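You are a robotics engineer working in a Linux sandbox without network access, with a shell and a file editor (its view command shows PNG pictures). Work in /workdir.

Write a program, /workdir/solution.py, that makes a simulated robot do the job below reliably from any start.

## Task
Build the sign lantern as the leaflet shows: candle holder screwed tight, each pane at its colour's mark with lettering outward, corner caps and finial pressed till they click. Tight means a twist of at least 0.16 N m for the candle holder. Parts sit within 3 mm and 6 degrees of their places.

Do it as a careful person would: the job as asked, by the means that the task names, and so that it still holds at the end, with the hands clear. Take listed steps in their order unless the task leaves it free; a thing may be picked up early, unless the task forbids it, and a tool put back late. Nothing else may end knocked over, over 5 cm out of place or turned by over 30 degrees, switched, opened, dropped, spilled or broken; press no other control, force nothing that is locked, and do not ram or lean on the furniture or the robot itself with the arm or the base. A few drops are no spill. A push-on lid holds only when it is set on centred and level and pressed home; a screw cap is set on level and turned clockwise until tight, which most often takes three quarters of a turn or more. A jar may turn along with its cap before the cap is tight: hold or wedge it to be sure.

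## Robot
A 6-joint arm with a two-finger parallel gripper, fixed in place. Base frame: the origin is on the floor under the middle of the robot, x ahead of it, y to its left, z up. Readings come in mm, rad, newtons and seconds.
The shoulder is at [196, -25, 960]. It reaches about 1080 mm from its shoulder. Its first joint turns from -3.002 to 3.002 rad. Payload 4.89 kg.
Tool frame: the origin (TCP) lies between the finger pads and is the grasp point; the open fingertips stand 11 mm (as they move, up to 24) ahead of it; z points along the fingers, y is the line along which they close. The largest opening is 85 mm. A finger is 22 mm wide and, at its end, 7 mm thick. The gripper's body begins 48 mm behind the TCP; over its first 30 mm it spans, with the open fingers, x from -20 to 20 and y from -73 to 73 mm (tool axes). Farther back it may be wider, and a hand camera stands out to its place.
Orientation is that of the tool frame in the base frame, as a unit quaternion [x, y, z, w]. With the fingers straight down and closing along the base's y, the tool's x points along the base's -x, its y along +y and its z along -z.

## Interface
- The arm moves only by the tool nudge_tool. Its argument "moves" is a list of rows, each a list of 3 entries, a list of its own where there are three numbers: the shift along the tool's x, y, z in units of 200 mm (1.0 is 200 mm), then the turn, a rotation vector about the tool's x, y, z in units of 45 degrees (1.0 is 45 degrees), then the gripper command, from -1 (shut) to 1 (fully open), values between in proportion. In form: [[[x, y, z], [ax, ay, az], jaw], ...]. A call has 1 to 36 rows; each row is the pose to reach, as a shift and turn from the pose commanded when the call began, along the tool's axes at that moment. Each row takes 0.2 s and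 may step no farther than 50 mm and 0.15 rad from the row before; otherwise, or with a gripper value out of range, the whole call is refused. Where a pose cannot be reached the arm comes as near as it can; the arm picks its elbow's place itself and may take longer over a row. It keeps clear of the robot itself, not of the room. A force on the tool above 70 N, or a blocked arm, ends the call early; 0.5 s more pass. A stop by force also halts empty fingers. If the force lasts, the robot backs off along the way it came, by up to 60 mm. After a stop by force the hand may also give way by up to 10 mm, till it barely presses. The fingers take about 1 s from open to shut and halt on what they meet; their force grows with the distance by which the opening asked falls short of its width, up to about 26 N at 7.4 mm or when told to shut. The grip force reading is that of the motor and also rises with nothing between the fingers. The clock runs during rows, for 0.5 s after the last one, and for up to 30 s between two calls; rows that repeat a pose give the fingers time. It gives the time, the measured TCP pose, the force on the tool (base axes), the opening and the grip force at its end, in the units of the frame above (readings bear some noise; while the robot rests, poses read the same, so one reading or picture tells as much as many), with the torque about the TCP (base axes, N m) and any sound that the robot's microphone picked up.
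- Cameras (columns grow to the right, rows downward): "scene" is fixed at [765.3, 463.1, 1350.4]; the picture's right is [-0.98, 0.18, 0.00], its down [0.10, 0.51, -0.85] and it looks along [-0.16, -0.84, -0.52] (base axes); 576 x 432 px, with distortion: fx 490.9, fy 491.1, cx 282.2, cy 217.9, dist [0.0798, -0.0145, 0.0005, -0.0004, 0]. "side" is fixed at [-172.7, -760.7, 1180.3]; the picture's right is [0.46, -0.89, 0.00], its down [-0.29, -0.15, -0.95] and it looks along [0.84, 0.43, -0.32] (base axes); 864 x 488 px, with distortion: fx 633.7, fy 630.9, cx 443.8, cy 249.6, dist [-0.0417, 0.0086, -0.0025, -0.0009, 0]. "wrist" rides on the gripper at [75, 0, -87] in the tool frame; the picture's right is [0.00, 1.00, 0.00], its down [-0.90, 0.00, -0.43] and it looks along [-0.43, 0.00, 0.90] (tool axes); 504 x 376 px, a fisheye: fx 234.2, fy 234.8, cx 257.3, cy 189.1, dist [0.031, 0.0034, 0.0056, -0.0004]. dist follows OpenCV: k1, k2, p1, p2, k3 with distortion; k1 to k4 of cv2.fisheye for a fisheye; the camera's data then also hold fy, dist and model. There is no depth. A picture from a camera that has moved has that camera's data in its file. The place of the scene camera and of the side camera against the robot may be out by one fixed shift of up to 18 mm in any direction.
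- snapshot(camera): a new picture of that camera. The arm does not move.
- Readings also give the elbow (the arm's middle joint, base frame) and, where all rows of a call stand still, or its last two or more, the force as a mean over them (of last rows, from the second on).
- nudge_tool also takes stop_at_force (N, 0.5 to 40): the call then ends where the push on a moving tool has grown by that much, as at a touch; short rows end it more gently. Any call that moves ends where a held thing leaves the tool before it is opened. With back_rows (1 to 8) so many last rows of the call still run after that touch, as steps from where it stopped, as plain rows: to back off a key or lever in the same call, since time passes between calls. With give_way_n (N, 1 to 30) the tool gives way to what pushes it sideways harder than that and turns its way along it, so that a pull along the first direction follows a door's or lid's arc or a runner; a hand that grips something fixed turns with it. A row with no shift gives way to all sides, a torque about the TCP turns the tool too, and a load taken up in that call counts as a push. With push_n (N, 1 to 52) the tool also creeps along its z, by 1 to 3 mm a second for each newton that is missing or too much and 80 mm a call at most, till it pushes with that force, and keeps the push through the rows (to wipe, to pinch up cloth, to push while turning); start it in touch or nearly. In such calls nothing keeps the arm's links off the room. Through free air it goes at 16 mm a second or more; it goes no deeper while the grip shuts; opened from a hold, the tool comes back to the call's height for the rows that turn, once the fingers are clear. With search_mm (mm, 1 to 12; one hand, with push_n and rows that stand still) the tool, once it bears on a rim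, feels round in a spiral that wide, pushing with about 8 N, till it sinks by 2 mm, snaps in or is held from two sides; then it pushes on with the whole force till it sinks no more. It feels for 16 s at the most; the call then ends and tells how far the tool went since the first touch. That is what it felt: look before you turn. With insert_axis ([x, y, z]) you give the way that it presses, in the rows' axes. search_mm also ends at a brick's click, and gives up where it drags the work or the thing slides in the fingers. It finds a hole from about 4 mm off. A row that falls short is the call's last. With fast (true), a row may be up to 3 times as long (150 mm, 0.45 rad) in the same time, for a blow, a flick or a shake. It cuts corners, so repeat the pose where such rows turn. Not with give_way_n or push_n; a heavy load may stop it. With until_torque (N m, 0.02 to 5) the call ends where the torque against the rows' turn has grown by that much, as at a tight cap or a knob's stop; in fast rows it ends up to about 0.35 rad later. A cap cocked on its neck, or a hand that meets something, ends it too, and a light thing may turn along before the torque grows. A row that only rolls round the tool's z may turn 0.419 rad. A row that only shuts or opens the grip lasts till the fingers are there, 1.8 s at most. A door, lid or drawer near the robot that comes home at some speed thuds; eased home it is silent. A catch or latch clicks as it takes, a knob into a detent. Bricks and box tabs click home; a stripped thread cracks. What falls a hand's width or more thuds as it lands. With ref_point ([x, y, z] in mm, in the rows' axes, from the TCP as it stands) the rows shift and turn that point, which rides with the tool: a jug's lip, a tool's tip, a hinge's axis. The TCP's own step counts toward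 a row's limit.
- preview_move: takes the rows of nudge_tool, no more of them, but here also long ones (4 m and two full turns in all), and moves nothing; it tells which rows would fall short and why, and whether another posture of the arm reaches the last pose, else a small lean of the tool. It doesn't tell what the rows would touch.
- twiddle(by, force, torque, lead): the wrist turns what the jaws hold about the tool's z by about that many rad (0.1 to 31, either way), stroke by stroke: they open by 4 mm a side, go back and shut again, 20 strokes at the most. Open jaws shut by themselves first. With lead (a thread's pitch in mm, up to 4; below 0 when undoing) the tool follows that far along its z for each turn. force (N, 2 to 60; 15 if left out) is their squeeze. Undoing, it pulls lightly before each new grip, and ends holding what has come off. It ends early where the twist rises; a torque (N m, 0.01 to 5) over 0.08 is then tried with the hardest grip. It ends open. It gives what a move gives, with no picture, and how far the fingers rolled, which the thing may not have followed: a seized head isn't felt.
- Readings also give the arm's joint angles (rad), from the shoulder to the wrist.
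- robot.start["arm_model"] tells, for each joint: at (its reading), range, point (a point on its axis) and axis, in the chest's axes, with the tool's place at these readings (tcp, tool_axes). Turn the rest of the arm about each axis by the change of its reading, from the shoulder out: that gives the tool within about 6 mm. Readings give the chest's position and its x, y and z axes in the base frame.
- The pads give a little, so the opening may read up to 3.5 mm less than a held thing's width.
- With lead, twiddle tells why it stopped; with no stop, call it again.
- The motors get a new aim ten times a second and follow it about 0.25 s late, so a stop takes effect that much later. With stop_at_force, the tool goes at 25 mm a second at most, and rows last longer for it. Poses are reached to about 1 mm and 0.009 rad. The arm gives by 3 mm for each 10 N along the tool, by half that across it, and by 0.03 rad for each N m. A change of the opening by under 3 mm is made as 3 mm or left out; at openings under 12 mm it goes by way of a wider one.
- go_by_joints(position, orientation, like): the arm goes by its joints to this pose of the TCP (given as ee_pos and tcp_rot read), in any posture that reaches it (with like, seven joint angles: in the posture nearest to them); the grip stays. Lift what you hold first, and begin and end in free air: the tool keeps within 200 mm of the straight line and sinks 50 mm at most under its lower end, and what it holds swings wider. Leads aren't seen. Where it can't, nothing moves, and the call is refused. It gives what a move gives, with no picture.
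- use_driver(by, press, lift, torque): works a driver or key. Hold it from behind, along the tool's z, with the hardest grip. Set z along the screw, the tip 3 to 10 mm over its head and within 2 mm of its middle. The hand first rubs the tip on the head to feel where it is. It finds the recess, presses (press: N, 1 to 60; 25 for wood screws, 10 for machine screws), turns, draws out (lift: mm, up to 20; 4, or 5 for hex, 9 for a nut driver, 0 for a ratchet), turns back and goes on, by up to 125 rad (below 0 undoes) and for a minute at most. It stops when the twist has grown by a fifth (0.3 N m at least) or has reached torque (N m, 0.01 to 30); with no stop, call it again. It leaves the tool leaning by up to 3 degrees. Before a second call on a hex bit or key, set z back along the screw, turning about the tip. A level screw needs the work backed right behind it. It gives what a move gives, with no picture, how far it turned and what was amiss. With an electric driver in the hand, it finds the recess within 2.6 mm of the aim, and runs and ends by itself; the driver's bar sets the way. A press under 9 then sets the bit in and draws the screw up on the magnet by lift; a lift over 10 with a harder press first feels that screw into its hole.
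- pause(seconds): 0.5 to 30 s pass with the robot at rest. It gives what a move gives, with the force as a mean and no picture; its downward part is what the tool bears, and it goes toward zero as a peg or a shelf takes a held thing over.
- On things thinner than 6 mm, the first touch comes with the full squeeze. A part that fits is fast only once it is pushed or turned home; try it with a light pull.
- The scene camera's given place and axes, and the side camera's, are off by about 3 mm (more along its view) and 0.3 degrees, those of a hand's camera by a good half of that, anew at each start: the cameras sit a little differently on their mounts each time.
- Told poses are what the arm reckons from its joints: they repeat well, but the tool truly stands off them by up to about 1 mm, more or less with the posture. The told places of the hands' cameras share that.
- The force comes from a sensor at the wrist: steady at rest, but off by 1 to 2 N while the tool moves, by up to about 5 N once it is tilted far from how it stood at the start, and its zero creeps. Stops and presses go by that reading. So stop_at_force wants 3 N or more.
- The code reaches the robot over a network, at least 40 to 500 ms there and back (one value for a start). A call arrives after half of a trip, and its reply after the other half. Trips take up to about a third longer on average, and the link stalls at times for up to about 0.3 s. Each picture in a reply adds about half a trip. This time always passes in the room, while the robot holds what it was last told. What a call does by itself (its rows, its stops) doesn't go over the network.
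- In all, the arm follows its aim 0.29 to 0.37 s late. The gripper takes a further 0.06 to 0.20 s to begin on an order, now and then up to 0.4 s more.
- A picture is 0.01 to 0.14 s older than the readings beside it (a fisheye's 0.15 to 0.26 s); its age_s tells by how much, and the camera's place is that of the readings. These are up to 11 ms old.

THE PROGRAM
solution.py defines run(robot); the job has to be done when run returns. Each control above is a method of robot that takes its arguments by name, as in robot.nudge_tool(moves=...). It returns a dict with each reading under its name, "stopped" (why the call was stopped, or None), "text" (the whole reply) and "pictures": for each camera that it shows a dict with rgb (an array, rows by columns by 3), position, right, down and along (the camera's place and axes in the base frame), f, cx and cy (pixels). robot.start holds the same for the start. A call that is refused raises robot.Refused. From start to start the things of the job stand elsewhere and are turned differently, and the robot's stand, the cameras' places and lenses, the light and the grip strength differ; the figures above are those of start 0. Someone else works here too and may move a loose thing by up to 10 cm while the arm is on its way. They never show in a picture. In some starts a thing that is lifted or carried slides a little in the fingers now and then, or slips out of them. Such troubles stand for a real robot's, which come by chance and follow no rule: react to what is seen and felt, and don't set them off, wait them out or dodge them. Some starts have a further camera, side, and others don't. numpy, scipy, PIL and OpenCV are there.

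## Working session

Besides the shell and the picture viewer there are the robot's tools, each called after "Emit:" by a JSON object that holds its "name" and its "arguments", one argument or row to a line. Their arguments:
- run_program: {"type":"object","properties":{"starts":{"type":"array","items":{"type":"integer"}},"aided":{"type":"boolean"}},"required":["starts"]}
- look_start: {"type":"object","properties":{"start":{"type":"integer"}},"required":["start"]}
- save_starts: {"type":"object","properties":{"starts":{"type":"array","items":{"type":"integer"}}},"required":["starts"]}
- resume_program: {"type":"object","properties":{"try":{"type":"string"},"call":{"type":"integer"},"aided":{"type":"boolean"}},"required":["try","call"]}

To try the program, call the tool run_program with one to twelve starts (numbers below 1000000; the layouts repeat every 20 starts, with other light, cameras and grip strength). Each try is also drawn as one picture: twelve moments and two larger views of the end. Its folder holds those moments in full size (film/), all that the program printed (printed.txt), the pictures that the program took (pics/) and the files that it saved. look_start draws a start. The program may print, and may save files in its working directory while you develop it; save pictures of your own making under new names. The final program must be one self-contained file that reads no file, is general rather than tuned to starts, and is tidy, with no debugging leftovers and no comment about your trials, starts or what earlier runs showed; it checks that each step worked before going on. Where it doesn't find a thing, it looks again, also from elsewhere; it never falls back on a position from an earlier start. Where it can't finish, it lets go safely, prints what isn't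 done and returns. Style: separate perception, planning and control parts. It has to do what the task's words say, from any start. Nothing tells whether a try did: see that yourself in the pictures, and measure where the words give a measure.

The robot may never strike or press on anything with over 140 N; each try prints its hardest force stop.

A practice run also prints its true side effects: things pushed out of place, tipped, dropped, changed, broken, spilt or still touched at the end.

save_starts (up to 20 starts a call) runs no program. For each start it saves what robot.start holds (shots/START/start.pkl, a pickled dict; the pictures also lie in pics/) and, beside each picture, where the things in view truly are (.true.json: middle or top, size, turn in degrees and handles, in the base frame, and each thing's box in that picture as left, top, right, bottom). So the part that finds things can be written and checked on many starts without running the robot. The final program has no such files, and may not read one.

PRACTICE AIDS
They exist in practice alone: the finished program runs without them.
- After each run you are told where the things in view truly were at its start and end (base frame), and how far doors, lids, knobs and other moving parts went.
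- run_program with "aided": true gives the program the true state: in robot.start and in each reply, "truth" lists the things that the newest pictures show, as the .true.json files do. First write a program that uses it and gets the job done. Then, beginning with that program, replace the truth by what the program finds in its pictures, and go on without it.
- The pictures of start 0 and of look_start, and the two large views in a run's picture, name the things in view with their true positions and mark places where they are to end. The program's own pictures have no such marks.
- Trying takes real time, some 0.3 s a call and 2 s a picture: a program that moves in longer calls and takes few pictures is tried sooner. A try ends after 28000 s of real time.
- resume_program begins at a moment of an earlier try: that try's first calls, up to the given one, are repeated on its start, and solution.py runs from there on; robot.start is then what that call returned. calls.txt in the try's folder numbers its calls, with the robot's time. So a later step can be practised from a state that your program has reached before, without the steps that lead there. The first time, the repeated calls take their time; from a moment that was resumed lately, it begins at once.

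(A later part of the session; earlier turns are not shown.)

```bash
cd /workdir && cat dev/src/50_job.py; cat dev/hook.py; cat dev/build.py; cat dev/ed.py
```

```text
# ======================================================================================
# The job
# ======================================================================================

COUNTS = {"post": 4, "corner cap": 4}


class Builder:
    """Builds the lantern step by step, and keeps what is known of the kit."""

    def __init__(self, robot):
        self.arm = Arm(robot)
        self.reach = self.arm.reach
        self.scene_camera = told_camera_pose(robot.start["pictures"]["scene"])
        self.base, self.marks, self.parts = None, None, []
        self.held, self.hold = None, None       # the part in the fingers, and its pose in the tool frame

    # ---- What is where ----

    @property
    def floor(self):
        return self.base.p[2] - BASE_HEIGHT + TRAY_FLOOR

    def things(self, but=None, opaque=False):
        """(shape, pose) of the parts that stand about."""
        return [(part.shape, self.base @ part.seat if part.seat else part.pose) for part in self.parts
                if part not in (but, self.held) and not (opaque and part.shape is CHIMNEY)]

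    def obstacles(self, but=None):
        return self.things(but) + [(BASE, self.base)]

    def loose(self, name):
        return [part for part in self.parts if part.kind.name == name and not part.seat]

    def survey(self):
        arm, eye = self.arm, self.scene_camera
        bearing = self.reach.bearing(eye.p + eye.R[:, 2] * (800 - eye.p[2]) / eye.R[2, 2])
        above = Pose(self.reach.axis + 600 * turn(Z, bearing)[:, 0] + 1090 * Z, tool_rotation(bearing + 180))
        arm.move(arm.aim.at_height(1090), above)
        base = find_base(arm.look())
        if base is None:
            raise Trouble("the base was not found")
        facing, views = self.reach.easy_facing(base.p), []
        for swing, lean, distance in (-80, 0, 190), (0, -22, 215), (0, 25, 200), (80, 0, 190), (0, 0, 170):
            arm.move(viewpoint(base.p, distance, facing + swing, lean))
            views.append(arm.look())
        arm.mount, fit = calibrate(base, views)
        self.base, self.marks = fit.pose, read_marks(fit.pose, views)
        arm.move(arm.aim.at_height(1000), viewpoint(self.base.p, 430, facing))
        tops = []
        for tray in find_trays([arm.look()], self.base.p, self.floor):
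            views = []
            for swing, lean in (-55, 22), (0, 3), (55, 22):
                arm.move(viewpoint(tray, 340, self.reach.easy_facing(tray) + swing, lean))
                views.append(arm.look())
            tops.append(TopMap(views, tray, 250, cell=2.0))
        for kind in KINDS.values():
            count = COUNTS.get(kind.name, 1)
            found = [(merit, pose, top) for top in tops
                     for merit, pose in find_parts(kind, top, self.floor + kind.rest, count)]
            for _, pose, top in sorted(found, key=lambda item: -item[0])[:count]:
                if kind.shape is FRAME and rails_run_along_x(pose, top.views):
                    pose = pose @ Pose(R=turn(Z, 90))
                self.parts.append(Part(kind, pose))
        posts = self.loose("post")
        views = [view for top in tops for view in top.views if np.linalg.norm(view.camera.p - posts[0].pose.p) < 520]
        for _ in range(2):
            places = np.array([post.pose.p for post in posts])
            row = heading(np.linalg.svd(places - places.mean(0))[2][0])
            for post in posts:
                post.pose = Pose.upright(post.pose.p, row)
                self.sight(post, views, 6.0)

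    # ---- Moving parts ----

    def travel(self, goal, rise=0.0):
        """Goes to a pose by a way above all things, leaving along the fingers by rise first."""
        arm = self.arm
        points = hand_points(arm.opening)
        if self.held:
            skin = self.held.shape.skin
            points = np.vstack([points, self.hold @ skin, self.hold @ (skin - 15 * Z)])
        start = arm.aim.raised(rise)
        z = travel_height(start, goal, points, self.obstacles(), self.reach)
        arm.move(start, self.reach.drawn_in(start.at_height(z)), self.reach.drawn_in(goal.at_height(z)), goal)

    def cost(self, part, pose):
        """How awkward it is to have the hand on a part in a pose."""
        return awkwardness(part.grip.tool(pose), part.grip.opening, self.obstacles(but=part), self.reach)

    def sight(self, part, views, span=0.0):
        """Measures a standing part anew."""
        fit = refit(part.kind, part.pose, views, span, others=self.things(but=part, opaque=True))
        part.pose = Pose(fit.pose.p, part.pose.R) if part.shape is POST else fit.pose
        return fit

    def search_for(self, part):
        """Looks for a part around the place where it was last seen."""
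        views = []
        for swing, lean in (-60, 20), (0, 0), (60, 20):
            facing = self.reach.easy_facing(part.pose.p) + swing
            self.travel(self.reach.drawn_in(viewpoint(part.pose.p, 300, facing, lean)))
            views.append(self.arm.look())
        top = TopMap(views, part.pose.p, 170, cell=2.0)
        others = [pose.p for shape, pose in self.things(but=part) if shape is part.shape and shape is not PANE]
        found = [(merit, pose) for merit, pose in find_parts(part.kind, top, self.floor + part.kind.rest, len(others) + 1)
                 if all(np.linalg.norm(pose.p - p) > 12 for p in others)]
        if not found:
            raise Trouble(f"the {part.kind.name} was not found")
        part.pose = max(found, key=lambda item: item[0])[1]

    def look_over(self, part):
        """Pictures of a part from above it: one, or one of each face of a pane."""
        part.pose = min(part.ways(), key=lambda way: self.cost(part, way))
        views = []
        for side in (-65, 65) if part.shape is PANE else (0,):
            self.travel(part.grasp.stepped([0, side, -75, 0, 0, 0]))
            views.append(self.arm.look())
        return views

    def try_to_take(self, part, seats):
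        arm, grip = self.arm, part.grip
        arm.set_opening(grip.opening)
        views = self.look_over(part)
        if self.sight(part, views, 4.0).support < 0.4:
            return False
        if part.shape is PANE:
            part.front = lettered_side(part.pose, views)
            part.pose = min(part.ways(), key=lambda way: self.cost(part, way) + self.cost(part, seats(way)[0]))
        hover = part.grasp.stepped([0, 0, -75, 0, 0, 0])
        if part.shape is PANE:
            self.travel(hover)
        arm.move(hover, part.grasp.stepped([0, 0, -50, 0, 0, 0]))
        if not arm.feel(part.grasp.p - arm.aim.p, force=8.0, row=5.0):
            views.append(arm.look())
            if refit(part.kind, part.pose, views[-1:]).support > 0.35:
                self.sight(part, views)
                arm.settle(part.grasp)
                arm.work_fingers(0)
                if abs(arm.opening - grip.width) < 2.5:
                    arm.look()
                    self.held, self.hold = part, arm.tool.inverse() @ part.upright
                    if part.shape is PANE:
                        self.hold = Pose(self.hold.p, grip.tool(Pose()).R.T)
                    self.hold.p[1] = grip.tool(Pose()).inverse().p[1]
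                    return True
                arm.work_fingers(grip.opening)
        arm.move(hover)
        return False

    def take(self, part, seats=None):
        for _ in range(4):
            if self.try_to_take(part, seats):
                return
            self.search_for(part)
        raise Trouble(f"the {part.kind.name} could not be taken")

    def tool_for(self, pose):
        """The tool's pose that puts the held part at a pose."""
        return pose @ self.hold.inverse()

    def pose_of(self, part):
        return self.base @ part.seat if part else self.base

    def locate_lantern(self, views):
        """Measures anew where the base stands, with all that is on it."""
        held = [(self.held.shape, views[-1].tool @ self.hold)] if self.held else []
        tops = self.fitted("top frame")
        anchor = tops[0] if tops else None
        fit = fit_shape(anchor.shape if anchor else BASE, self.pose_of(anchor), views, ON_TABLE,
                        self.things(but=anchor, opaque=True) + held)
        if fit.count > 50 and fit.support > 0.5:
            self.base = fit.pose @ anchor.seat.inverse() if anchor else fit.pose
        return fit.count <= 50 or fit.support > 0.5

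    def measure(self, anchor):
        """Looks at the held part, at the lantern, and at the fitted part on which it is to go."""
        view = self.arm.look()
        if self.held.shape is not PANE:
            fit = fit_held(self.held.shape, view.tool @ self.hold, view)
            if np.linalg.norm(fit.pose.p - (view.tool @ self.hold).p) > 1.5 and fit.support > 0.5:
                self.hold = view.tool.inverse() @ fit.pose
        if not self.locate_lantern([view]):
            raise Trouble("the lantern is not where it was")
        if anchor and anchor.shape is not FRAME:
            others = self.things(but=anchor, opaque=True) + [(self.held.shape, view.tool @ self.hold)]
            shape, yaw = (POST_PIN, 0) if anchor.shape is POST else (anchor.shape, 3)
            fit = fit_shape(shape, self.pose_of(anchor), [view], (1.5, 1.5, 0, 0, 0, yaw), others)
            if fit.count > 12 and fit.support > 0.5:
                anchor.seat = self.base.inverse() @ fit.pose

    def above(self, seat, anchor, height):
        """The tool's pose that holds the part at a height over its seat."""
        return self.tool_for((self.pose_of(anchor) @ seat).raised(height))

    def gap(self, seat, anchor):
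        return self.arm.tool.p[2] - self.above(seat, anchor, 0).p[2]

    def insert(self, seat, entry, anchor=None):
        """Lowers the held part onto a seat, into or over which it reaches by entry mm."""
        arm = self.arm
        for _ in range(4):
            self.travel(self.above(seat, anchor, entry + 28), rise=30)
            self.measure(anchor)
            arm.move(self.above(seat, anchor, entry + 5))
            self.measure(anchor)
            arm.settle(self.above(seat, anchor, entry + 5), self.hold.p)
            arm.feel(-Z * (self.gap(seat, anchor) + 6), row=1.0 if entry < 30 else 1.8)
            if self.gap(seat, anchor) > 3:
                arm.look()
                arm.press(12, search_mm=3)
            if self.gap(seat, anchor) < 3:
                return
        raise Trouble(f"the {self.held.kind.name} does not go into its place")

    def slide_in(self, seat):
        """Lowers the held pane between the pins and down the grooves of two posts."""
        arm = self.arm
        self.travel(self.above(seat, None, POST_LENGTH + PIN + 28), rise=30)
        self.measure(None)
        arm.settle(self.above(seat, None, POST_LENGTH + PIN + 28), self.hold.p)
        if arm.feel(-Z * (PIN + 23), force=3.0, row=1.5):
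            arm.look()
            raise Trouble("pin")
        self.measure(None)
        arm.settle(self.above(seat, None, POST_LENGTH + 5), self.hold.p)
        arm.look()
        middle = arm.aim
        for aside in (0, 0.8, -0.8, 1.6, -1.6):
            arm.move(middle.stepped([0, aside, 0, 0, 0, 0]))
            if not arm.feel(-12 * Z, force=3.0):
                break
            arm.look()
            arm.move(arm.aim.at_height(middle.p[2]))
        else:
            raise Trouble("not seated")
        arm.feel(-Z * (self.gap(seat, None) + 5), force=6.0, row=3.2)
        if self.gap(seat, None) > 15:
            raise Trouble("not seated")

    def let_go(self, seat):
        """Leaves the held part on its seat, and sees that it stands there."""
        arm, part = self.arm, self.held
        arm.work_fingers(part.grip.width + 14)
        part.seat, self.held = seat, None
        arm.move(arm.aim.stepped([0, 0, -55, 0, 0, 0]))
        fit_shape(part.shape, self.pose_of(part), [arm.look()], (2, 2, 2, 0, 0, 3 * bool(part.kind.symmetry)),
                  self.things(but=part, opaque=True))

    def choose_seat(self, part, seat, anchor=None):
        origin = self.pose_of(anchor)
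        return min(variants(seat, part.period), key=lambda way: self.cost(part, origin @ way))

    def fitted(self, name):
        return [part for part in self.parts if part.kind.name == name and part.seat]

    # ---- The steps of the leaflet ----

    def fit_holder(self):
        arm = self.arm
        part = self.loose("candle holder")[0]
        self.take(part)
        self.insert(Pose.upright([0, 0, 6.4], self.reach.easy_facing(self.base.p) + 125 - self.base.yaw), 8)
        start = arm.aim
        slack = arm.twist()
        for _ in range(9):
            arm.move(arm.aim.raised(-4))
            if arm.roll(270, torque=0.14):
                break
            arm.move(arm.aim.raised(3.2))
            arm.work_fingers(60)
            arm.move(Pose(arm.aim.p, start.R))
            arm.work_fingers(0)
        for _ in range(15):
            arm.send([arm.aim.stepped([0, 0, 0, 0, 0, 3])])
            if arm.twist() - slack > 0.27:
                break
        self.let_go(Pose([0, 0, 3.5]))

    def put_on(self, name, seat, entry, anchor=None, click=False):
        arm = self.arm
        part = self.loose(name)[0]
        self.take(part)
        seat = self.choose_seat(part, seat, anchor)
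        arm.sounds.clear()
        self.insert(seat, entry, anchor)
        for force in (14, 22, 30):
            if click and not arm.heard_click():
                arm.press(force, rows=3)
        self.let_go(anchor.seat @ seat if anchor else seat)
        if click and not arm.heard_click():
            raise Trouble("no click")

    def fit_pane(self, colour):
        part = self.loose(f"{colour} pane")[0]

        def seat_for(way):
            outward = np.sign(part.front @ way.R[:, 1])
            return Pose(R=turn(Z, 90 * self.marks[colour])) @ Pose.upright([CORNER, 0, 0], -90 * outward)

        self.take(part, lambda way: [self.base @ seat_for(way)])
        self.slide_in(seat_for(part.pose))
        self.let_go(seat_for(part.pose))

    def fit_cap(self):
        taken = [part.seat.p for part in self.fitted("corner cap")]
        post = [post for post in self.fitted("post") if all(np.linalg.norm((post.seat.p - p)[:2]) > 20 for p in taken)][0]
        self.put_on("corner cap", Pose([0, 0, 120.7]), 10, anchor=post, click=True)

    def fit_post(self):
        taken = [part.seat.p for part in self.parts if part.shape is POST and part.seat]
        corners = [c for c in fourfold(np.array([CORNER, CORNER, 0])) if all(np.linalg.norm(c - p) > 20 for p in taken)]
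        corner = max(corners, key=lambda c: np.linalg.norm(self.base @ c - self.reach.axis))
        self.put_on("post", Pose(corner), TENON)

    def steps(self):
        yield "survey", self.survey
        yield "candle holder", self.fit_holder
        yield "candle", lambda: self.put_on("candle", Pose([0, 0, 17.5]), 12)
        yield "chimney", lambda: self.put_on("chimney", Pose([0, 0, 17.5]), 53)
        for k in range(4):
            yield "post", self.fit_post
        for colour in PANE_COLOURS:
            yield f"{colour} pane", functools.partial(self.fit_pane, colour)
        yield "top frame", lambda: self.put_on("top frame", Pose([0, 0, POST_LENGTH]), PIN)
        for k in range(4):
            yield "corner cap", self.fit_cap
        yield "roof", lambda: self.put_on("roof", Pose([0, 0, 3.6]), 7, anchor=self.fitted("top frame")[0])
        yield "finial", lambda: self.put_on("finial", Pose([0, 0, 52.6]), 10, anchor=self.fitted("roof")[0], click=True)


# ---------------- dev hook ----------------
import pickle, sys, time, traceback, base64
np.set_printoptions(suppress=True, precision=1, linewidth=200)
_LOG = []; _VIEWS = []; _N = [0]; _STATES = []
def log(*a): _LOG.append(' '.join(str(x) for x in a))
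def _ps(p): return f'{p.p} yaw {p.yaw:.1f} tilt {p.tilt:.1f}'
def _pk(p): return None if p is None else (p.p, p.R)
def _name(shape): return next((k for k, v in globals().items() if v is shape and k.isupper()), '?')
def _rr(rep):
    R = Rotation.from_quat(rep['tcp_rot']).as_matrix(); return f"{heading(R[:, 1]) + 90:.1f}/{np.degrees(np.arcsin(R[0, 2])):.1f},{np.degrees(np.arcsin(R[1, 2])):.1f}"
class _Proxy:
    def __init__(s, r): s.r = r; s.start = r.start; s.Refused = r.Refused
    def __getattr__(s, k):
        f = getattr(s.r, k)
        def g(**kw):
            _N[0] += 1
            try: rep = f(**kw)
            except Exception as e:
                log(f'#{_N[0]} {k} REFUSED {e}'); raise
            if k != 'snapshot':
                o = {a: (np.round(b, 2).tolist() if isinstance(b, list) else b) for a, b in kw.items() if a != 'moves'}
                m = kw.get('moves'); who = [fr.name for fr in traceback.extract_stack()[-5:-2]]
                extra = ' | '.join(l for l in rep['text'].split('\n') if l and l.split(':')[0] not in ('clock', 'ee_pos', 'tcp_rot', 'contact_force', 'ft_torque', 'grip_width', 'grip_force', 'joint angles', 'elbow', 'chest position', 'chest axes', "joints allow a turn about the tool's z of"))
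                log(f"#{_N[0]} {'.'.join(who[-2:])} n={len(m) if m else ''} {o or ''} t={rep.get('clock')} p={rep.get('ee_pos')} r={_rr(rep)} F={rep.get('contact_force')} T={rep.get('ft_torque')} w={rep.get('grip_width')}/{rep.get('grip_force')} {extra.replace('the force on the tool changed by as much as was asked', 'force').replace('; the commanded pose now lies on the row', '@').split('@')[0][:330]}")
            return rep
        return g
_look = Arm.look
def _l(self):
    v = _look(self); who = '.'.join(fr.name for fr in traceback.extract_stack()[-4:-1])
    v.meta = dict(n=_N[0], who=who, tool=_pk(v.tool), mount=_pk(v.mount), opening=self.opening, lens=v.lens.__dict__, fits=[])
    _VIEWS.append(v.meta); log(f'#{_N[0]} LOOK {len(_VIEWS)-1} {who} {v.tool.p}'); return v
Arm.look = _l
_fit = fit_shape
def fit_shape(shape, guess, views, *a, **k):
    f = _fit(shape, guess, views, *a, **k); f.shape, f.guess, f.views = shape, guess, views
    if sys._getframe(1).f_code.co_name not in ('<listcomp>', 'fit_held', 'refit', 'find_base'): _note(f, guess)
    return f
def _note(f, guess):
    if hasattr(f.views[-1], 'meta'): f.views[-1].meta['fits'].append((_name(f.shape), _pk(f.pose), f.support))
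    log(f'    fit {_name(f.shape)} {_ps(f.pose)} sup {f.support:.2f}/{f.count} d={np.round(f.pose.p-guess.p,2).tolist()} r={rotation_vector(f.pose.R@guess.R.T)}')
_refit, _fit_held = refit, fit_held
def refit(kind, guess, *a, **k):
    f = _refit(kind, guess, *a, **k)
    if sys._getframe(1).f_code.co_name != 'find_parts': _note(f, guess)
    return f
def fit_held(shape, guess, *a, **k):
    f = _fit_held(shape, guess, *a, **k); _note(f, guess); return f
_lc = lettering_contrast
def lettering_contrast(*a):
    c = _lc(*a); log('    lettering', round(c, 3)); return c
def _state(b, k):
    a = b.arm
    return dict(k=k, n=_N[0], base=_pk(b.base), marks=b.marks, mount=_pk(a.mount), offs=a.camera_offsets, aim=_pk(a.aim), jaw=a.jaw, axis=a.reach.axis, eye=_pk(b.scene_camera),
                parts=[(p.kind.name, _pk(p.pose), _pk(p.seat), {x: y for x, y in p.__dict__.items() if isinstance(y, (bool, int, float))}) for p in b.parts])
def run(robot):
    global RESUME
    r = _Proxy(robot); first = 0
    if robot.start['clock'] < 1: RESUME = None
    if RESUME:
        st = pickle.loads(base64.b64decode(RESUME)); r.start = dict(r.start)
        r.start.setdefault('arm_model', {'point': [st['axis'] - np.array(r.start['chest position'])]})
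        r.start['pictures'] = {'scene': dict(position=st['eye'][0], right=st['eye'][1][:, 0], down=st['eye'][1][:, 1], along=st['eye'][1][:, 2])}
    b = Builder(r)
    if RESUME:
        a = b.arm; b.base = Pose(*st['base']); b.marks = st['marks']; a.mount = Pose(*st['mount']); a.camera_offsets = st['offs']; a.aim = Pose(*st['aim']); a.jaw = st['jaw']
        for n, p, s, more in st['parts']:
            b.parts.append(Part(KINDS[n], Pose(*p))); b.parts[-1].seat = s and Pose(*s); b.parts[-1].__dict__.update(more)
        first = st['k']; _N[0] = st['n']
    try:
        for k, (name, step) in enumerate(b.steps()):
            if k < first: continue
            if k >= (STOP if RESUME or not FRESH else FRESH): break
            log(f'==== {k} {name}'); t = time.time(); step()
            _STATES.append(_state(b, k + 1)); log(f'    step took {time.time()-t:.0f}s')
            if k == 0:
                log('mount', b.arm.mount.p, 'base', _ps(b.base))
                for p in b.parts: log('  ', p.kind.name, _ps(p.pose))
    except Exception:
        log(traceback.format_exc()); print('FAILED in', k, name, traceback.format_exc()[-150:])
        try: b.arm.look()
        except Exception: pass
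    finally:
        open('log.txt', 'w').write('\n'.join(_LOG) + '\n'); pickle.dump(dict(views=_VIEWS, states=_STATES), open('dev.pkl', 'wb'))
"""usage: build.py [stop=N] [resume=runs/xxx:step] [final]"""
import sys,glob,pickle,base64
a=dict(x.split('=') if '=' in x else (x,1) for x in sys.argv[1:])
src=''.join(open(f).read() for f in sorted(glob.glob('/workdir/dev/src/*.py')))
if 'final' not in a:
    res=None
    if 'resume' in a:
        d,k=a['resume'].split(':'); st=[s for s in pickle.load(open(d+'/dev.pkl','rb'))['states'] if s['k']==int(k)][0]
        res=base64.b64encode(pickle.dumps(st)).decode(); print('resume',d,'at call',st['n'])
    src+=f"\nSTOP={a.get('stop',99)}\nFRESH={a.get('fresh',0)}\nRESUME={res!r}\n"+open('/workdir/dev/hook.py').read()
    if 'extra' in a: src+=open(a['extra']).read()
open('/workdir/solution.py','w').write(src); compile(src,'s','exec')
def sub(p,a,b):
    p='/workdir/dev/'+p; s=open(p).read(); assert a in s,(p,a); open(p,'w').write(s.replace(a,b))
def cut(p,a,b,new):
    p='/workdir/dev/'+p; s=open(p).read(); i=s.index(a); j=s.index(b,i) if b else len(s); open(p,'w').write(s[:i]+new+s[j:])
G,K,P,L,C,J='src/10_geometry.py','src/20_parts.py','src/30_perception.py','src/35_planning.py','src/40_control.py','src/50_job.py'
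```

```bash
cd /workdir; cat dev/h3.py; cat dev/rv.py; cat dev/an.py; cat dev/lg.sh; ls runs; ls runs/015_start20 runs/015_start20/film | head -40; ls start0/pics
```

```text
import sys; sys.path.insert(0,'/workdir/dev')
from rv import *
ims=[]
for d in sys.argv[1:]:
    r=Run(d); print(d); ks=[k for k,m in enumerate(r.meta) if m['who'].endswith('measure')]
    for k in ks:
        if 'try_to_take' not in r.meta[k-1]['who'] or k+1 not in ks: continue
        g=r[k-2]; shape,pose,_=g.fits[-1]; grip=GRIPS[shape]; part=Part([x for x in KINDS.values() if x.shape is shape][0],pose)
        hold=r[k-1].tool.inverse()@part.upright
        if shape is PANE: hold=Pose(hold.p,grip.tool(Pose()).R.T)
        hold.p[1]=grip.tool(Pose()).inverse().p[1]
        t=time.time(); a,b=fit_held(shape,hold,[r[k],r[k+1]],33,12 if shape is POST else 4)
        def s(x): e=hold.inverse()@x[1]; return f'{x[0]:.2f} foot {e.p[[0,2]].round(1)} sw {rotation_vector(e.R)[1]:.1f}'
        print(f'  {k:3d} {part.kind.name[-6:]:7s} stay {s(a):38s} moved {s(b):38s}', '<<<' if b[0]>a[0]+.15 else '')
        if b[0]>a[0]+.15: v=r[k]; ims.append(overlay(v,[(shape,v.tool@b[1])],380,f'{d[-2:]} {k}'))
sheet(ims,4)
import sys; sys.path.insert(0,'/workdir/dev')
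from dv import *
import time,json
class Run:
    def __init__(s,d):
        s.d=d if '/' in d else sorted(glob.glob(f'/workdir/runs/{d}*'))[0]; x=pickle.load(open(s.d+'/dev.pkl','rb')); s.meta=x['views']; s.states=x['states']
        s.files=sorted(glob.glob(s.d+'/pics/*_wrist.png'),key=lambda f:int(os.path.basename(f).split('_')[0]))[-len(s.meta):]
    def __getitem__(s,k):
        m=s.meta[k]; v=View(dict(rgb=cv2.imread(s.files[k])[...,::-1],f=1,cx=0,cy=0),Pose(*m['tool']),Pose(*(s.states[0]['mount'] if s.states else m['mount'])),m['opening']); v.lens.__dict__.update(m['lens'])
        v.fits=[(globals()[n],Pose(*p),su) for n,p,su in m['fits']]; v.who=m['who']; return v
if __name__=='__main__':
    # rv.py run cols size k[:fitindex] ... ; k alone with 'f' prefix = full picture
    r=Run(sys.argv[1]); cols=int(sys.argv[2]); size=int(sys.argv[3]); ims=[]
    for a in sys.argv[4:]:
        if a[0]=='f':
            v=r[int(a[1:])]; im=cv2.resize(v.image[...,::-1].astype(np.uint8),(size,size*376//504),interpolation=cv2.INTER_CUBIC); cv2.putText(im,a,(3,14),0,.5,(255,255,255),1)
            ims.append(im if all(x[0]=='f' for x in sys.argv[4:]) else cv2.copyMakeBorder(im,0,size-im.shape[0],0,0,0)); continue
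        k,*j=a.split(':'); v=r[int(k)]; f=[v.fits[int(i)] for i in j] if j else v.fits[:1]
        ims.append(overlay(v,[x[:2] for x in f],size,f'{a} {f[0][2]:.2f}'))
    sheet(ims,cols)
"""an.py RUNPREFIX : the odd things in the logs"""
import sys,glob,re
for f in sorted(glob.glob(f'/workdir/runs/{sys.argv[1]}*/log.txt')):
    print('##',f.split('/')[-2]); step=''; out={}; who=''
    for l in open(f):
        l=l.rstrip()
        if l.startswith('===='): step=l[5:]; continue
        n=re.match(r'#(\d+)',l); 
        if n: call=n.group(1)
        add=lambda s: out.setdefault(step,[]).append(f'#{call} {s}')
        if ' LOOK ' in l: who=l.split()[3]; look=l.split()[2]
        if step.startswith('0 '): continue
        if 'search_for' in l and 'LOOK' in l: add('searchlook')
        m=re.search(r'fit (\w+) .*sup ([\d.]+)/(\d+) d=\[(.*?)\]',l)
        if m:
            d=[float(x) for x in m.group(4).split(',')]
            if max(map(abs,d))>(3 if 'take' in who else 2) or (float(m.group(2))<.5 and int(m.group(3))>12): add(f'{who.split(".")[-1]}[{look}] {m.group(1)} s{m.group(2)}/{m.group(3)} d{[round(x,1) for x in d]}'.replace(', ',','))
        if 'search_mm' in l: add('SEARCH '+''.join(re.findall(r'touch: (\[.*?\])',l)).replace(', ',','))
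        h=re.search(r'heard: ([^|]*)',l)
        if h and not ('snap' in h.group(1) and ('cap' in step or 'finial' in step)): add('heard '+h.group(1))
        s=re.search(r'stopped[^:]*: (.*)',l)
        if s and not re.match(r'force|the torque grew|it sank',s.group(1)): add('STOP '+s.group(1)[:90])
        if 'out of reach' in l or 'REFUSED' in l or 'Trouble' in l or l.startswith('NOTE'): add(l[-110:])
    for k,v in out.items(): print(' ',k,':',' ; '.join(v)[:int(sys.argv[2]) if len(sys.argv)>2 else 700])
#!/bin/bash
# lg.sh run from to : compact log of steps from..to
f=$(ls -d /workdir/runs/$1* | head -1)/log.txt
awk -v a=$2 -v b=${3:-$2} '/^==== /{on=($2>=a && $2<=b)} on' $f | sed -E "s/\{'stop_at_force': ([0-9.]+)\}/saf\1/; s/ t=[0-9.]+//; s/mean force: /mF/; s/, /,/g; s/ +/ /g; s/'//g; s/; the commanded pose is now the measured one/ (=meas)/; s/try_to_take/take/; s/<lambda>\.//; s/fit_simple\.//" | cut -c1-${W:-215}
002_start1
003_start0
004_start0
005_start0
006_start0
007_start0
008_start112
008_start133
008_start21
008_start42
008_start63
008_start90
009_start21
010_start21
011_start21
012_start21
013_start42
014_start21
015_start20
015_start22
015_start23
015_start24
015_start25
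015_start26
runs/015_start20:
calls.txt
dev.pkl
film
film.png
log.txt
pics
printed.txt
solution.py

runs/015_start20/film:
00_0s.png
01_29s.png
02_56s.png
03_95s.png
04_130s.png
05_169s.png
06_206s.png
07_258s.png
08_307s.png
09_387s.png
10_456s.png
11_536s.png
000_scene.json
000_scene.png
000_side.json
000_side.png
000_wrist.json
000_wrist.png
```

View /workdir/start0/pics/000_scene.png

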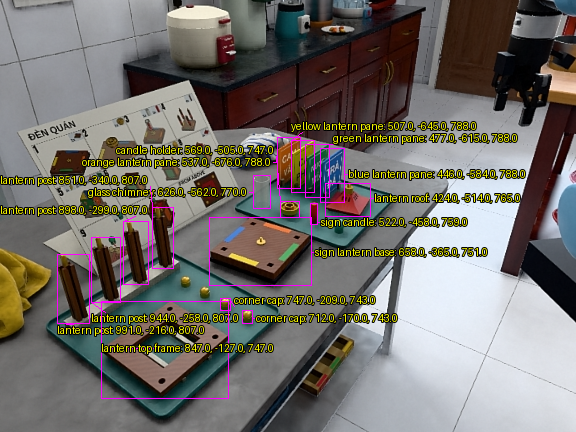

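```bash
cd /workdir && W=260 dev/lg.sh 015_start22 1 2 | head -90
```

```text
==== 1 candle holder
#27 travel.move n=27 p=[526.6,-397.8,835.5] r=135.1/-0.2,-0.2 F=[-0.1,0.5,0.5] T=[-0.07,-0.04,-0.02] w=63.3/0.0 
#28 LOOK 13 take.take.look_over [ 526.7 -397.9 835.6]
 fit HOLDER [ 526.7 -398. 733.4] yaw 135.0 tilt 0.0 sup 0.78/179 d=[0.25,-0.77,0.0] r=[ 0. 0. -0.]
#29 take.move n=9 p=[526.7,-397.8,810.4] r=135.1/-0.2,-0.2 F=[-0.4,0.2,0.1] T=[-0.02,-0.06,-0.01] w=63.3/0.0 
#30 take.feel n=10 saf8.0 p=[527.0,-398.3,760.2] r=135.1/-0.2,-0.2 F=[-0.3,0.9,0.2] T=[-0.11,-0.06,0.01] w=63.3/0.0 
#31 LOOK 14 fit_holder.take.take [ 527.2 -398.4 760.4]
 fit HOLDER [ 527. -398. 733.4] yaw 135.0 tilt 0.0 sup 0.89/181 d=[0.25,-0.0,0.0] r=[ 0. 0. -0.]
 fit HOLDER [ 526.9 -398. 733.4] yaw 135.0 tilt 0.0 sup 0.83/360 d=[0.19,-0.01,0.0] r=[ 0. 0. -0.]
#32 take.work_fingers n=3 p=[527.0,-398.3,760.2] r=135.1/-0.2,-0.2 F=[-0.4,0.7,0.4] T=[-0.09,-0.06,0.01] w=44.4/38.7 mF[-0.25,0.83,0.37]
#33 LOOK 15 fit_holder.take.take [ 527.1 -398.3 760.4]
#34 travel.move n=31 p=[666.3,-292.3,827.0] r=-80.8/0.2,0.0 F=[-0.4,0.5,-0.7] T=[-0.04,-0.04,-0.02] w=44.4/38.6 
#35 LOOK 16 fit_holder.insert.measure [ 666.4 -292.5 826.7]
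 fit HOLDER [ 666.5 -293. 798.5] yaw -80.9 tilt 0.2 sup 0.58/165 d=[0.0,0.0,-1.18] r=[-0. 0. 0.]
 fit BASE [ 666.5 -292.7 757.4] yaw 41.0 tilt 0.0 sup 0.98/169 d=[0.18,-0.13,0.0] r=[ 0. 0. -0.]
#36 insert.move n=5 p=[666.6,-292.3,804.1] r=-80.8/0.2,0.0 F=[0.1,0.3,-1.2] T=[-0.02,0.01,0.0] w=44.4/39.0 
#37 LOOK 17 fit_holder.insert.measure [ 666.4 -292.8 803.6]
 fit HOLDER [ 666.6 -293.3 775.5] yaw -80.9 tilt 0.2 sup 0.62/165 d=[0.0,0.0,-1.11] r=[ 0. 0. -0.]
 fit BASE [ 666.4 -292.8 757.4] yaw 41.0 tilt 0.0 sup 0.96/195 d=[-0.08,-0.03,0.0] r=[0. 0. 0.]
#38 insert.feel n=19 saf4.0 p=[666.2,-292.1,795.4] r=-80.8/0.2,0.0 F=[0.3,-0.3,-0.6] T=[0.07,0.03,-0.03] w=44.4/38.9 stopped in row 11: force
#39 LOOK 18 run.fit_holder.insert [ 666.6 -292.4 795.1]
#40 insert.press n=6 {push_n: 12,insert_axis: [0.0,0.0,1.0],search_mm: 3} p=[664.7,-290.2,790.2] r=-81.8/0.8,-0.4 F=[4.6,-3.4,-0.1] T=[-0.07,0.21,-0.01] w=44.4/38.8 mF[0.5,-0.35,6.28] | the tool went since the first touch: [-1.4,1.5,-0.2]
#41 fit_holder.twist n=1 p=[664.7,-290.2,790.2] r=-81.8/0.8,-0.4 F=[4.9,-4.1,-1.0] T=[-0.05,0.24,-0.03] w=44.4/38.6 mF[5.42,-3.98,-1.2]
#42 fit_holder.twist n=1 p=[664.7,-290.2,790.2] r=-81.8/0.8,-0.4 F=[6.4,-5.2,-2.4] T=[0.02,0.4,-0.03] w=44.4/38.8 mF[5.49,-4.0,-1.23]
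#43 fit_holder.twist n=1 p=[664.7,-290.2,790.2] r=-81.8/0.8,-0.4 F=[7.3,-5.1,-2.9] T=[-0.15,0.25,0.01] w=44.4/38.7 mF[5.53,-3.98,-1.28]
#44 fit_holder.move n=5 p=[664.7,-290.2,790.2] r=-81.8/0.8,-0.4 F=[1.1,-1.0,9.6] T=[-0.06,0.11,-0.02] w=44.4/39.3 
#45 fit_holder.roll n=30 {until_torque: 0.14} p=[664.2,-291.2,789.1] r=8.6/0.7,-0.3 F=[-1.9,-6.0,5.4] T=[-0.17,0.14,0.0] w=44.4/38.9 
#46 fit_holder.move n=5 p=[664.2,-291.2,789.1] r=8.5/0.7,-0.3 F=[0.6,-4.8,-1.3] T=[-0.24,0.1,-0.01] w=44.4/38.4 
#47 fit_holder.work_fingers n=3 p=[664.2,-291.3,789.1] r=8.5/0.7,-0.3 F=[-0.1,0.8,-0.3] T=[-0.08,0.01,-0.02] w=60.3/0.0 mF[-0.07,0.5,-0.14]
#48 fit_holder.move n=22 p=[663.3,-288.3,788.6] r=166.3/0.6,-0.2 F=[0.5,0.7,0.1] T=[-0.07,0.07,-0.02] w=60.3/0.0 
#49 fit_holder.move n=17 p=[663.3,-288.4,788.7] r=-81.7/0.6,0.2 F=[0.8,0.3,0.5] T=[-0.02,0.12,-0.02] w=60.3/0.1 
#50 fit_holder.work_fingers n=3 p=[664.2,-288.2,789.2] r=-81.6/0.9,0.3 F=[4.6,1.6,0.3] T=[0.01,0.04,-0.03] w=44.4/39.8 mF[3.25,1.13,0.47]
#51 fit_holder.move n=5 p=[664.2,-288.2,789.2] r=-81.7/0.8,0.2 F=[2.7,3.3,8.9] T=[0.03,0.09,-0.04] w=44.4/39.2 
#52 fit_holder.roll n=30 {until_torque: 0.14} p=[662.0,-291.4,787.9] r=8.6/0.6,-0.4 F=[-3.2,-5.7,5.5] T=[-0.11,0.1,0.01] w=44.0/38.8 
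#53 fit_holder.move n=5 p=[662.0,-291.3,788.0] r=8.5/0.6,-0.4 F=[-1.5,-7.3,-0.4] T=[-0.14,0.08,0.02] w=44.0/38.6 
#54 fit_holder.work_fingers n=3 p=[662.0,-291.4,788.0] r=8.5/0.6,-0.3 F=[0.4,0.1,-0.4] T=[0.0,0.07,0.0] w=60.3/0.1 mF[0.27,0.01,-0.45]
#55 fit_holder.move n=22 p=[663.5,-288.9,788.4] r=166.4/0.5,0.1 F=[-0.1,0.3,0.5] T=[-0.04,-0.01,-0.02] w=60.3/0.0 
#56 fit_holder.move n=17 p=[663.6,-288.4,788.2] r=-81.8/0.8,0.1 F=[0.7,0.6,-0.1] T=[-0.07,0.11,-0.02] w=60.3/0.1 
#57 fit_holder.work_fingers n=3 p=[664.4,-288.3,788.3] r=-81.8/0.9,-0.0 F=[4.7,2.3,0.0] T=[-0.09,0.09,-0.01] w=44.0/38.9 mF[3.44,1.49,-0.04]
#58 fit_holder.move n=5 p=[664.4,-288.3,788.3] r=-81.8/0.9,-0.0 F=[2.4,3.6,8.3] T=[-0.01,0.12,-0.03] w=44.0/39.0 
#59 fit_holder.roll n=30 {until_torque: 0.14} p=[662.4,-291.2,787.3] r=8.6/0.7,-0.4 F=[-4.0,-6.0,6.0] T=[-0.07,0.05,0.0] w=44.0/38.6 
#60 fit_holder.move n=5 p=[662.4,-291.2,787.4] r=8.4/0.7,-0.4 F=[-2.2,-7.3,0.2] T=[-0.17,0.04,-0.02] w=44.0/38.3 
#61 fit_holder.work_fingers n=3 p=[662.4,-291.3,787.4] r=8.4/0.7,-0.4 F=[-0.3,-0.4,0.0] T=[0.08,-0.05,-0.03] w=59.9/0.1 mF[-0.2,-0.38,-0.01]
#62 fit_holder.move n=22 p=[663.6,-288.7,787.2] r=166.4/0.4,-0.2 F=[-0.4,0.6,0.0] T=[-0.07,-0.05,-0.01] w=59.9/0.0 
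#63 fit_holder.move n=17 p=[663.5,-288.5,787.1] r=-81.6/0.7,0.1 F=[0.0,0.9,0.1] T=[-0.1,0.01,-0.02] w=59.9/0.1 
#64 fit_holder.work_fingers n=3 p=[664.1,-288.3,787.4] r=-81.6/0.9,0.1 F=[3.8,-0.7,-0.2] T=[-0.03,0.06,-0.03] w=44.0/38.8 mF[2.49,0.01,-0.04]
#65 fit_holder.move n=5 p=[664.1,-288.3,787.4] r=-81.6/0.9,-0.0 F=[1.7,1.1,8.1] T=[-0.02,0.11,-0.05] w=44.0/38.7 
#66 fit_holder.roll n=30 {until_torque: 0.14} p=[662.4,-291.7,786.3] r=19.2/0.5,-0.3 F=[0.6,0.0,0.7] T=[-0.08,0.09,-0.23] w=44.0/38.3 stopped in row 30: the torque grew by the amount asked (=meas)
#67 run.fit_holder n=1 p=[662.4,-291.6,786.3] r=17.2/0.5,-0.3 F=[-0.1,0.1,0.0] T=[-0.02,0.04,0.2] w=44.0/38.1 
#68 fit_holder.twist n=1 p=[662.4,-291.6,786.3] r=17.2/0.5,-0.3 F=[-0.1,0.4,-0.2] T=[-0.03,0.03,0.19] w=44.0/37.8 mF[-0.11,0.31,-0.21]
#69 fit_holder.twist n=1 p=[662.4,-291.6,786.3] r=17.2/0.5,-0.3 F=[-0.2,0.5,-0.3] T=[-0.02,0.04,0.19] w=44.0/38.4 mF[-0.15,0.44,-0.23]
#70 fit_holder.twist n=1 p=[662.4,-291.6,786.3] r=17.2/0.5,-0.4 F=[-0.2,0.5,-0.2] T=[-0.02,0.02,0.17] w=44.0/38.1 mF[-0.14,0.5,-0.23]
#71 run.fit_holder n=1 p=[662.4,-291.5,786.3] r=14.1/0.5,-0.4 F=[-0.7,0.5,0.3] T=[-0.04,-0.03,0.25] w=44.0/38.4 
#72 fit_holder.twist n=1 p=[662.4,-291.5,786.3] r=14.1/0.5,-0.4 F=[-0.8,0.7,0.4] T=[-0.05,-0.06,0.23] w=44.0/38.5 mF[-0.79,0.67,0.3]
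#73 fit_holder.twist n=1 p=[662.4,-291.5,786.3] r=14.1/0.5,-0.4 F=[-0.8,0.6,0.5] T=[-0.03,-0.05,0.22] w=44.0/38.3 mF[-0.76,0.67,0.32]
#74 fit_holder.twist n=1 p=[662.4,-291.5,786.3] r=14.1/0.5,-0.4 F=[-0.7,0.6,0.3] T=[-0.04,-0.04,0.21] w=44.0/38.3 mF[-0.72,0.68,0.29]
#75 run.fit_holder n=1 p=[662.3,-291.4,786.3] r=11.5/0.5,-0.4 F=[-0.5,0.9,-1.0] T=[-0.06,-0.01,0.26] w=44.0/38.0 
#76 fit_holder.twist n=1 p=[662.3,-291.4,786.3] r=11.5/0.5,-0.4 F=[-0.8,1.0,-0.8] T=[-0.09,-0.05,0.26] w=44.0/38.1 mF[-0.54,0.97,-0.76]
#77 fit_holder.twist n=1 p=[662.3,-291.4,786.3] r=11.4/0.5,-0.3 F=[-0.6,0.9,-0.7] T=[-0.05,-0.03,0.21] w=44.0/38.3 mF[-0.56,0.96,-0.77]
#78 fit_holder.twist n=1 p=[662.3,-291.4,786.3] r=11.4/0.5,-0.3 F=[-0.7,1.1,-0.8] T=[-0.05,-0.03,0.23] w=44.0/38.1 mF[-0.53,0.98,-0.79]
#79 run.fit_holder n=1 p=[662.3,-291.3,786.3] r=8.4/0.5,-0.3 F=[-0.4,0.5,-0.3] T=[-0.01,-0.01,0.27] w=44.0/38.0 
#80 fit_holder.twist n=1 p=[662.3,-291.3,786.3] r=8.3/0.5,-0.3 F=[-0.3,0.5,-0.3] T=[-0.01,0.0,0.27] w=44.0/38.2 mF[-0.36,0.28,-0.26]
#81 fit_holder.twist n=1 p=[662.3,-291.3,786.3] r=8.3/0.5,-0.3 F=[-0.4,0.3,0.0] T=[0.03,-0.03,0.24] w=44.0/38.0 mF[-0.36,0.32,-0.24]
#82 fit_holder.twist n=1 p=[662.3,-291.3,786.3] r=8.3/0.5,-0.3 F=[-0.3,0.4,-0.3] T=[0.0,0.01,0.21] w=44.0/38.1 mF[-0.37,0.33,-0.26]
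#83 run.fit_holder n=1 p=[662.3,-291.2,786.3] r=5.2/0.5,-0.3 F=[0.5,0.7,-0.2] T=[-0.04,0.1,0.28] w=44.0/38.1 
#84 fit_holder.twist n=1 p=[662.3,-291.2,786.3] r=5.2/0.5,-0.3 F=[0.5,0.8,-0.3] T=[-0.02,0.11,0.25] w=44.0/38.0 mF[0.44,0.75,-0.4]
#85 fit_holder.twist n=1 p=[662.3,-291.2,786.3] r=5.2/0.5,-0.3 F=[0.5,0.8,-0.4] T=[-0.03,0.11,0.27] w=44.0/37.9 mF[0.44,0.79,-0.44]
#86 fit_holder.twist n=1 p=[662.3,-291.2,786.3] r=5.2/0.5,-0.3 F=[0.4,0.7,-0.4] T=[-0.01,0.1,0.25] w=44.0/38.3 mF[0.44,0.76,-0.38]
#87 let_go.work_fingers n=3 p=[662.3,-291.2,786.4] r=4.6/0.5,-0.3 F=[0.7,0.1,-0.5] T=[-0.01,0.1,-0.02] w=59.2/0.0 mF[0.59,0.38,-0.41]
#88 let_go.move n=6 p=[662.2,-290.8,841.0] r=4.7/0.5,-0.3 F=[0.3,0.7,-0.2] T=[-0.1,0.06,-0.05] w=59.2/0.0 
#89 LOOK 19 run.fit_holder.let_go [ 662.6 -291.2 841.1]
 fit HOLDER [ 664.9 -291.3 760.4] yaw 41.0 tilt 0.0 sup 0.86/180 d=[-1.53,1.47,-0.48] r=[ 0. 0. -0.]
 step took 268s
==== 2 candle
#90 travel.move n=26 p=[478.3,-354.5,851.0] r=135.3/0.1,0.1 F=[-0.1,0.2,-0.4] T=[-0.02,-0.02,-0.01] w=34.0/0.0 
#91 LOOK 20 take.take.look_over [ 478.2 -354.5 850.9]
 fit CANDLE [ 477.5 -352.9 733.4] yaw 135.0 tilt 0.0 sup 0.79/128 d=[-0.18,-0.09,0.0] r=[ 0. 0. -0.]
#92 take.move n=9 p=[477.5,-352.8,826.2] r=135.3/0.2,0.2 F=[-0.2,0.5,0.1] T=[-0.06,-0.01,-0.02] w=34.0/0.1 
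#93 take.feel n=10 saf8.0 p=[477.8,-353.3,776.1] r=135.3/0.2,0.2 F=[-0.2,0.8,-0.2] T=[-0.11,-0.01,-0.03] w=34.0/0.1 
#94 LOOK 21 put_on.take.take [ 478. -353.3 776.5]
 fit CANDLE [ 478.2 -353.3 733.4] yaw 135.0 tilt 0.0 sup 0.68/130 d=[0.77,-0.44,0.0] r=[ 0. 0. -0.]
 fit CANDLE [ 478. -353.2 733.4] yaw 135.0 tilt 0.0 sup 0.70/258 d=[0.54,-0.32,0.0] r=[ 0. 0. -0.]
#95 settle.move n=5 p=[477.8,-353.3,776.2] r=135.3/0.1,0.1 F=[-0.3,0.6,-0.1] T=[-0.08,-0.02,-0.04] w=34.0/0.0 
#96 take.work_fingers n=3 p=[477.8,-353.3,776.2] r=135.0/0.3,0.0 F=[-0.5,0.8,0.1] T=[-0.11,-0.05,-0.03] w=15.9/40.0 mF[-0.42,0.83,0.01]
#97 LOOK 22 put_on.take.take [ 477.9 -353.4 776.2]
#98 travel.move n=18 p=[666.3,-291.1,858.0] r=161.2/0.0,0.2 F=[-0.6,1.1,0.1] T=[-0.17,-0.08,-0.04] w=15.9/40.4 
#99 LOOK 23 put_on.insert.measure [ 666.3 -290.9 857.9]
 fit CANDLE [ 666.1 -290.8 813.3] yaw 161.4 tilt 0.1 sup 0.59/74 d=[0.0,0.0,-1.84] r=[0. 0. 0.]
 fit BASE [ 664.7 -291.2 757.4] yaw 41.5 tilt 0.0 sup 0.98/207 d=[-1.7,1.56,0.0] r=[0. 0. 0.5]
#100 insert.move n=5 p=[664.5,-291.3,836.2] r=161.7/0.0,0.2 F=[-0.4,0.9,0.5] T=[-0.12,-0.04,-0.03] w=15.9/39.4 
```

```bash
cd /workdir && cat runs/015_start*/log.txt | grep -o "stopped.*\|heard.*\|search.*touch.*" | sed -E 's/[-0-9.]+/N/g' | sort | uniq -c | sort -rn | cut -c1-300 | head -30; cat runs/015_start22/printed.txt | head; python dev/an.py 015 400
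```

```text
     82 stopped in row N: force
     15 heard: snap
      7 search_mm': N} t=N p=[N, N, N] r=N/N,N F=[N, N, N] T=[N, N, N] w=N/N mean force: [N, N, N] | the tool went since the first touch: [N, N, N]
      6 stopped in row N: the torque grew by the amount asked; the commanded pose is now the measured one
      5 search_mm': N} t=N p=[N, N, N] r=N/N,N F=[N, N, N] T=[N, N, N] w=N/N mean force: [N, N, N] | the tool went since the first touch: [N, N, N] | stopped in row N: it sank and bears again, or is held from two sides; the commanded pose is now the measured one
## 015_start20
  1 candle holder : #44 SEARCH [-2.8,1.8,-0.3] ; #81 let_go[19] HOLDER s0.47/180 d[-1.5,0.8,-1.0]
  2 candle : #93 measure[23] BASE s0.97/204 d[-3.0,1.7,0.0] ; #95 measure[24] CANDLE s0.53/82 d[0.0,-0.0,-7.8]
  4 post : #127 measure[35] POST s0.44/98 d[0.0,0.0,-1.7] ; #129 measure[36] POST s0.45/100 d[0.0,-0.0,-8.5] ; #134 SEARCH [3.1,0.0,-5.7] ; #136 measure[38] POST s0.28/102 d[0.0,-0.0,-11.1] ; #138 measure[39] POST s0.30/98 d[0.0,0.0,-5.2] ; #143 SEARCH [4.6,1.0,-20.9] ; #146 let_go[41] POST s0.22/145 d[-0.8,1.3,0.0]
  8 yellow pane : #217     raise Trouble("not seated") ; #217 <run_path>.Trouble: not seated
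## 015_start22
  1 candle holder : #40 SEARCH [-1.4,1.5,-0.2]
  3 chimney : #107 look_over[26] CHIMNEY s0.04/140 d[-4.8,0.9,0.0] ; #109 searchlook ; #111 searchlook ; #113 searchlook
  5 post : #168 SEARCH [0.8,-1.2,-14.9] ; #171 let_go[48] POST s0.82/147 d[2.2,-2.6,-1.5]
  12 top frame : #318 measure[96] FRAME s0.67/202 d[0.0,-0.0,-5.8]
  15 corner cap : #372 measure[114] POST_PIN s0.48/27 d[-0.1,-0.1,0.0]
  18 finial : #425 measure[132] FINIAL s0.38/68 d[0.0,0.0,-0.6]
## 015_start23
  14 corner cap : #337 let_go[104] CAP s0.90/54 d[-1.1,0.3,2.5]
## 015_start24
  1 candle holder : #42 SEARCH [0.0,0.0,0.0]
  2 candle : #105 measure[23] CANDLE s0.48/75 d[0.0,-0.0,-1.4] ; #107 measure[24] CANDLE s0.49/75 d[0.0,-0.0,-1.3] ; #112 let_go[25] CANDLE s0.84/98 d[0.3,-0.7,-2.4]
  3 chimney : #124 measure[30] CHIMNEY s0.46/103 d[-0.0,-0.0,0.1]
  4 post : #149 SEARCH [2.2,-1.2,-14.9]
  6 post : #178 measure[48] POST s0.48/84 d[0.0,-0.0,0.0] ; #180 measure[49] POST s0.49/85 d[0.0,-0.0,-1.6]
  7 post : #196 measure[54] POST s0.31/84 d[-0.0,0.0,-0.5] ; #198 measure[55] POST s0.37/84 d[0.0,-0.0,-0.1] ; #205 SEARCH [0.6,-2.2,-0.7] ; #207 measure[57] POST s0.31/102 d[-0.0,-0.0,-10.2] ; #209 measure[58] POST s0.30/84 d[0.0,0.0,0.5] ; #212 SEARCH [-2.4,1.1,-0.9] ; #214 measure[60] POST s0.28/102 d[0.0,0.0,-10.7] ; #216 measure[61] POST s0.36/84 d[0.0,0.0,-0.1] ; #220 SEARCH [-2.3,1.3,-1.2] ; #222 meas
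## 015_start25
  6 post : #172 SEARCH [1.6,-1.6,-15.0]
  18 finial : #402 measure[128] FINIAL s0.48/67 d[0.0,-0.0,0.6]
## 015_start26
  3 chimney : #118 try_to_take[26] CHIMNEY s0.07/142 d[0.3,0.5,0.0] ; #121 searchlook ; #123 searchlook ; #125 searchlook
  10 orange pane : #285     raise Trouble("not seated") ; #285 <run_path>.Trouble: not seated
```

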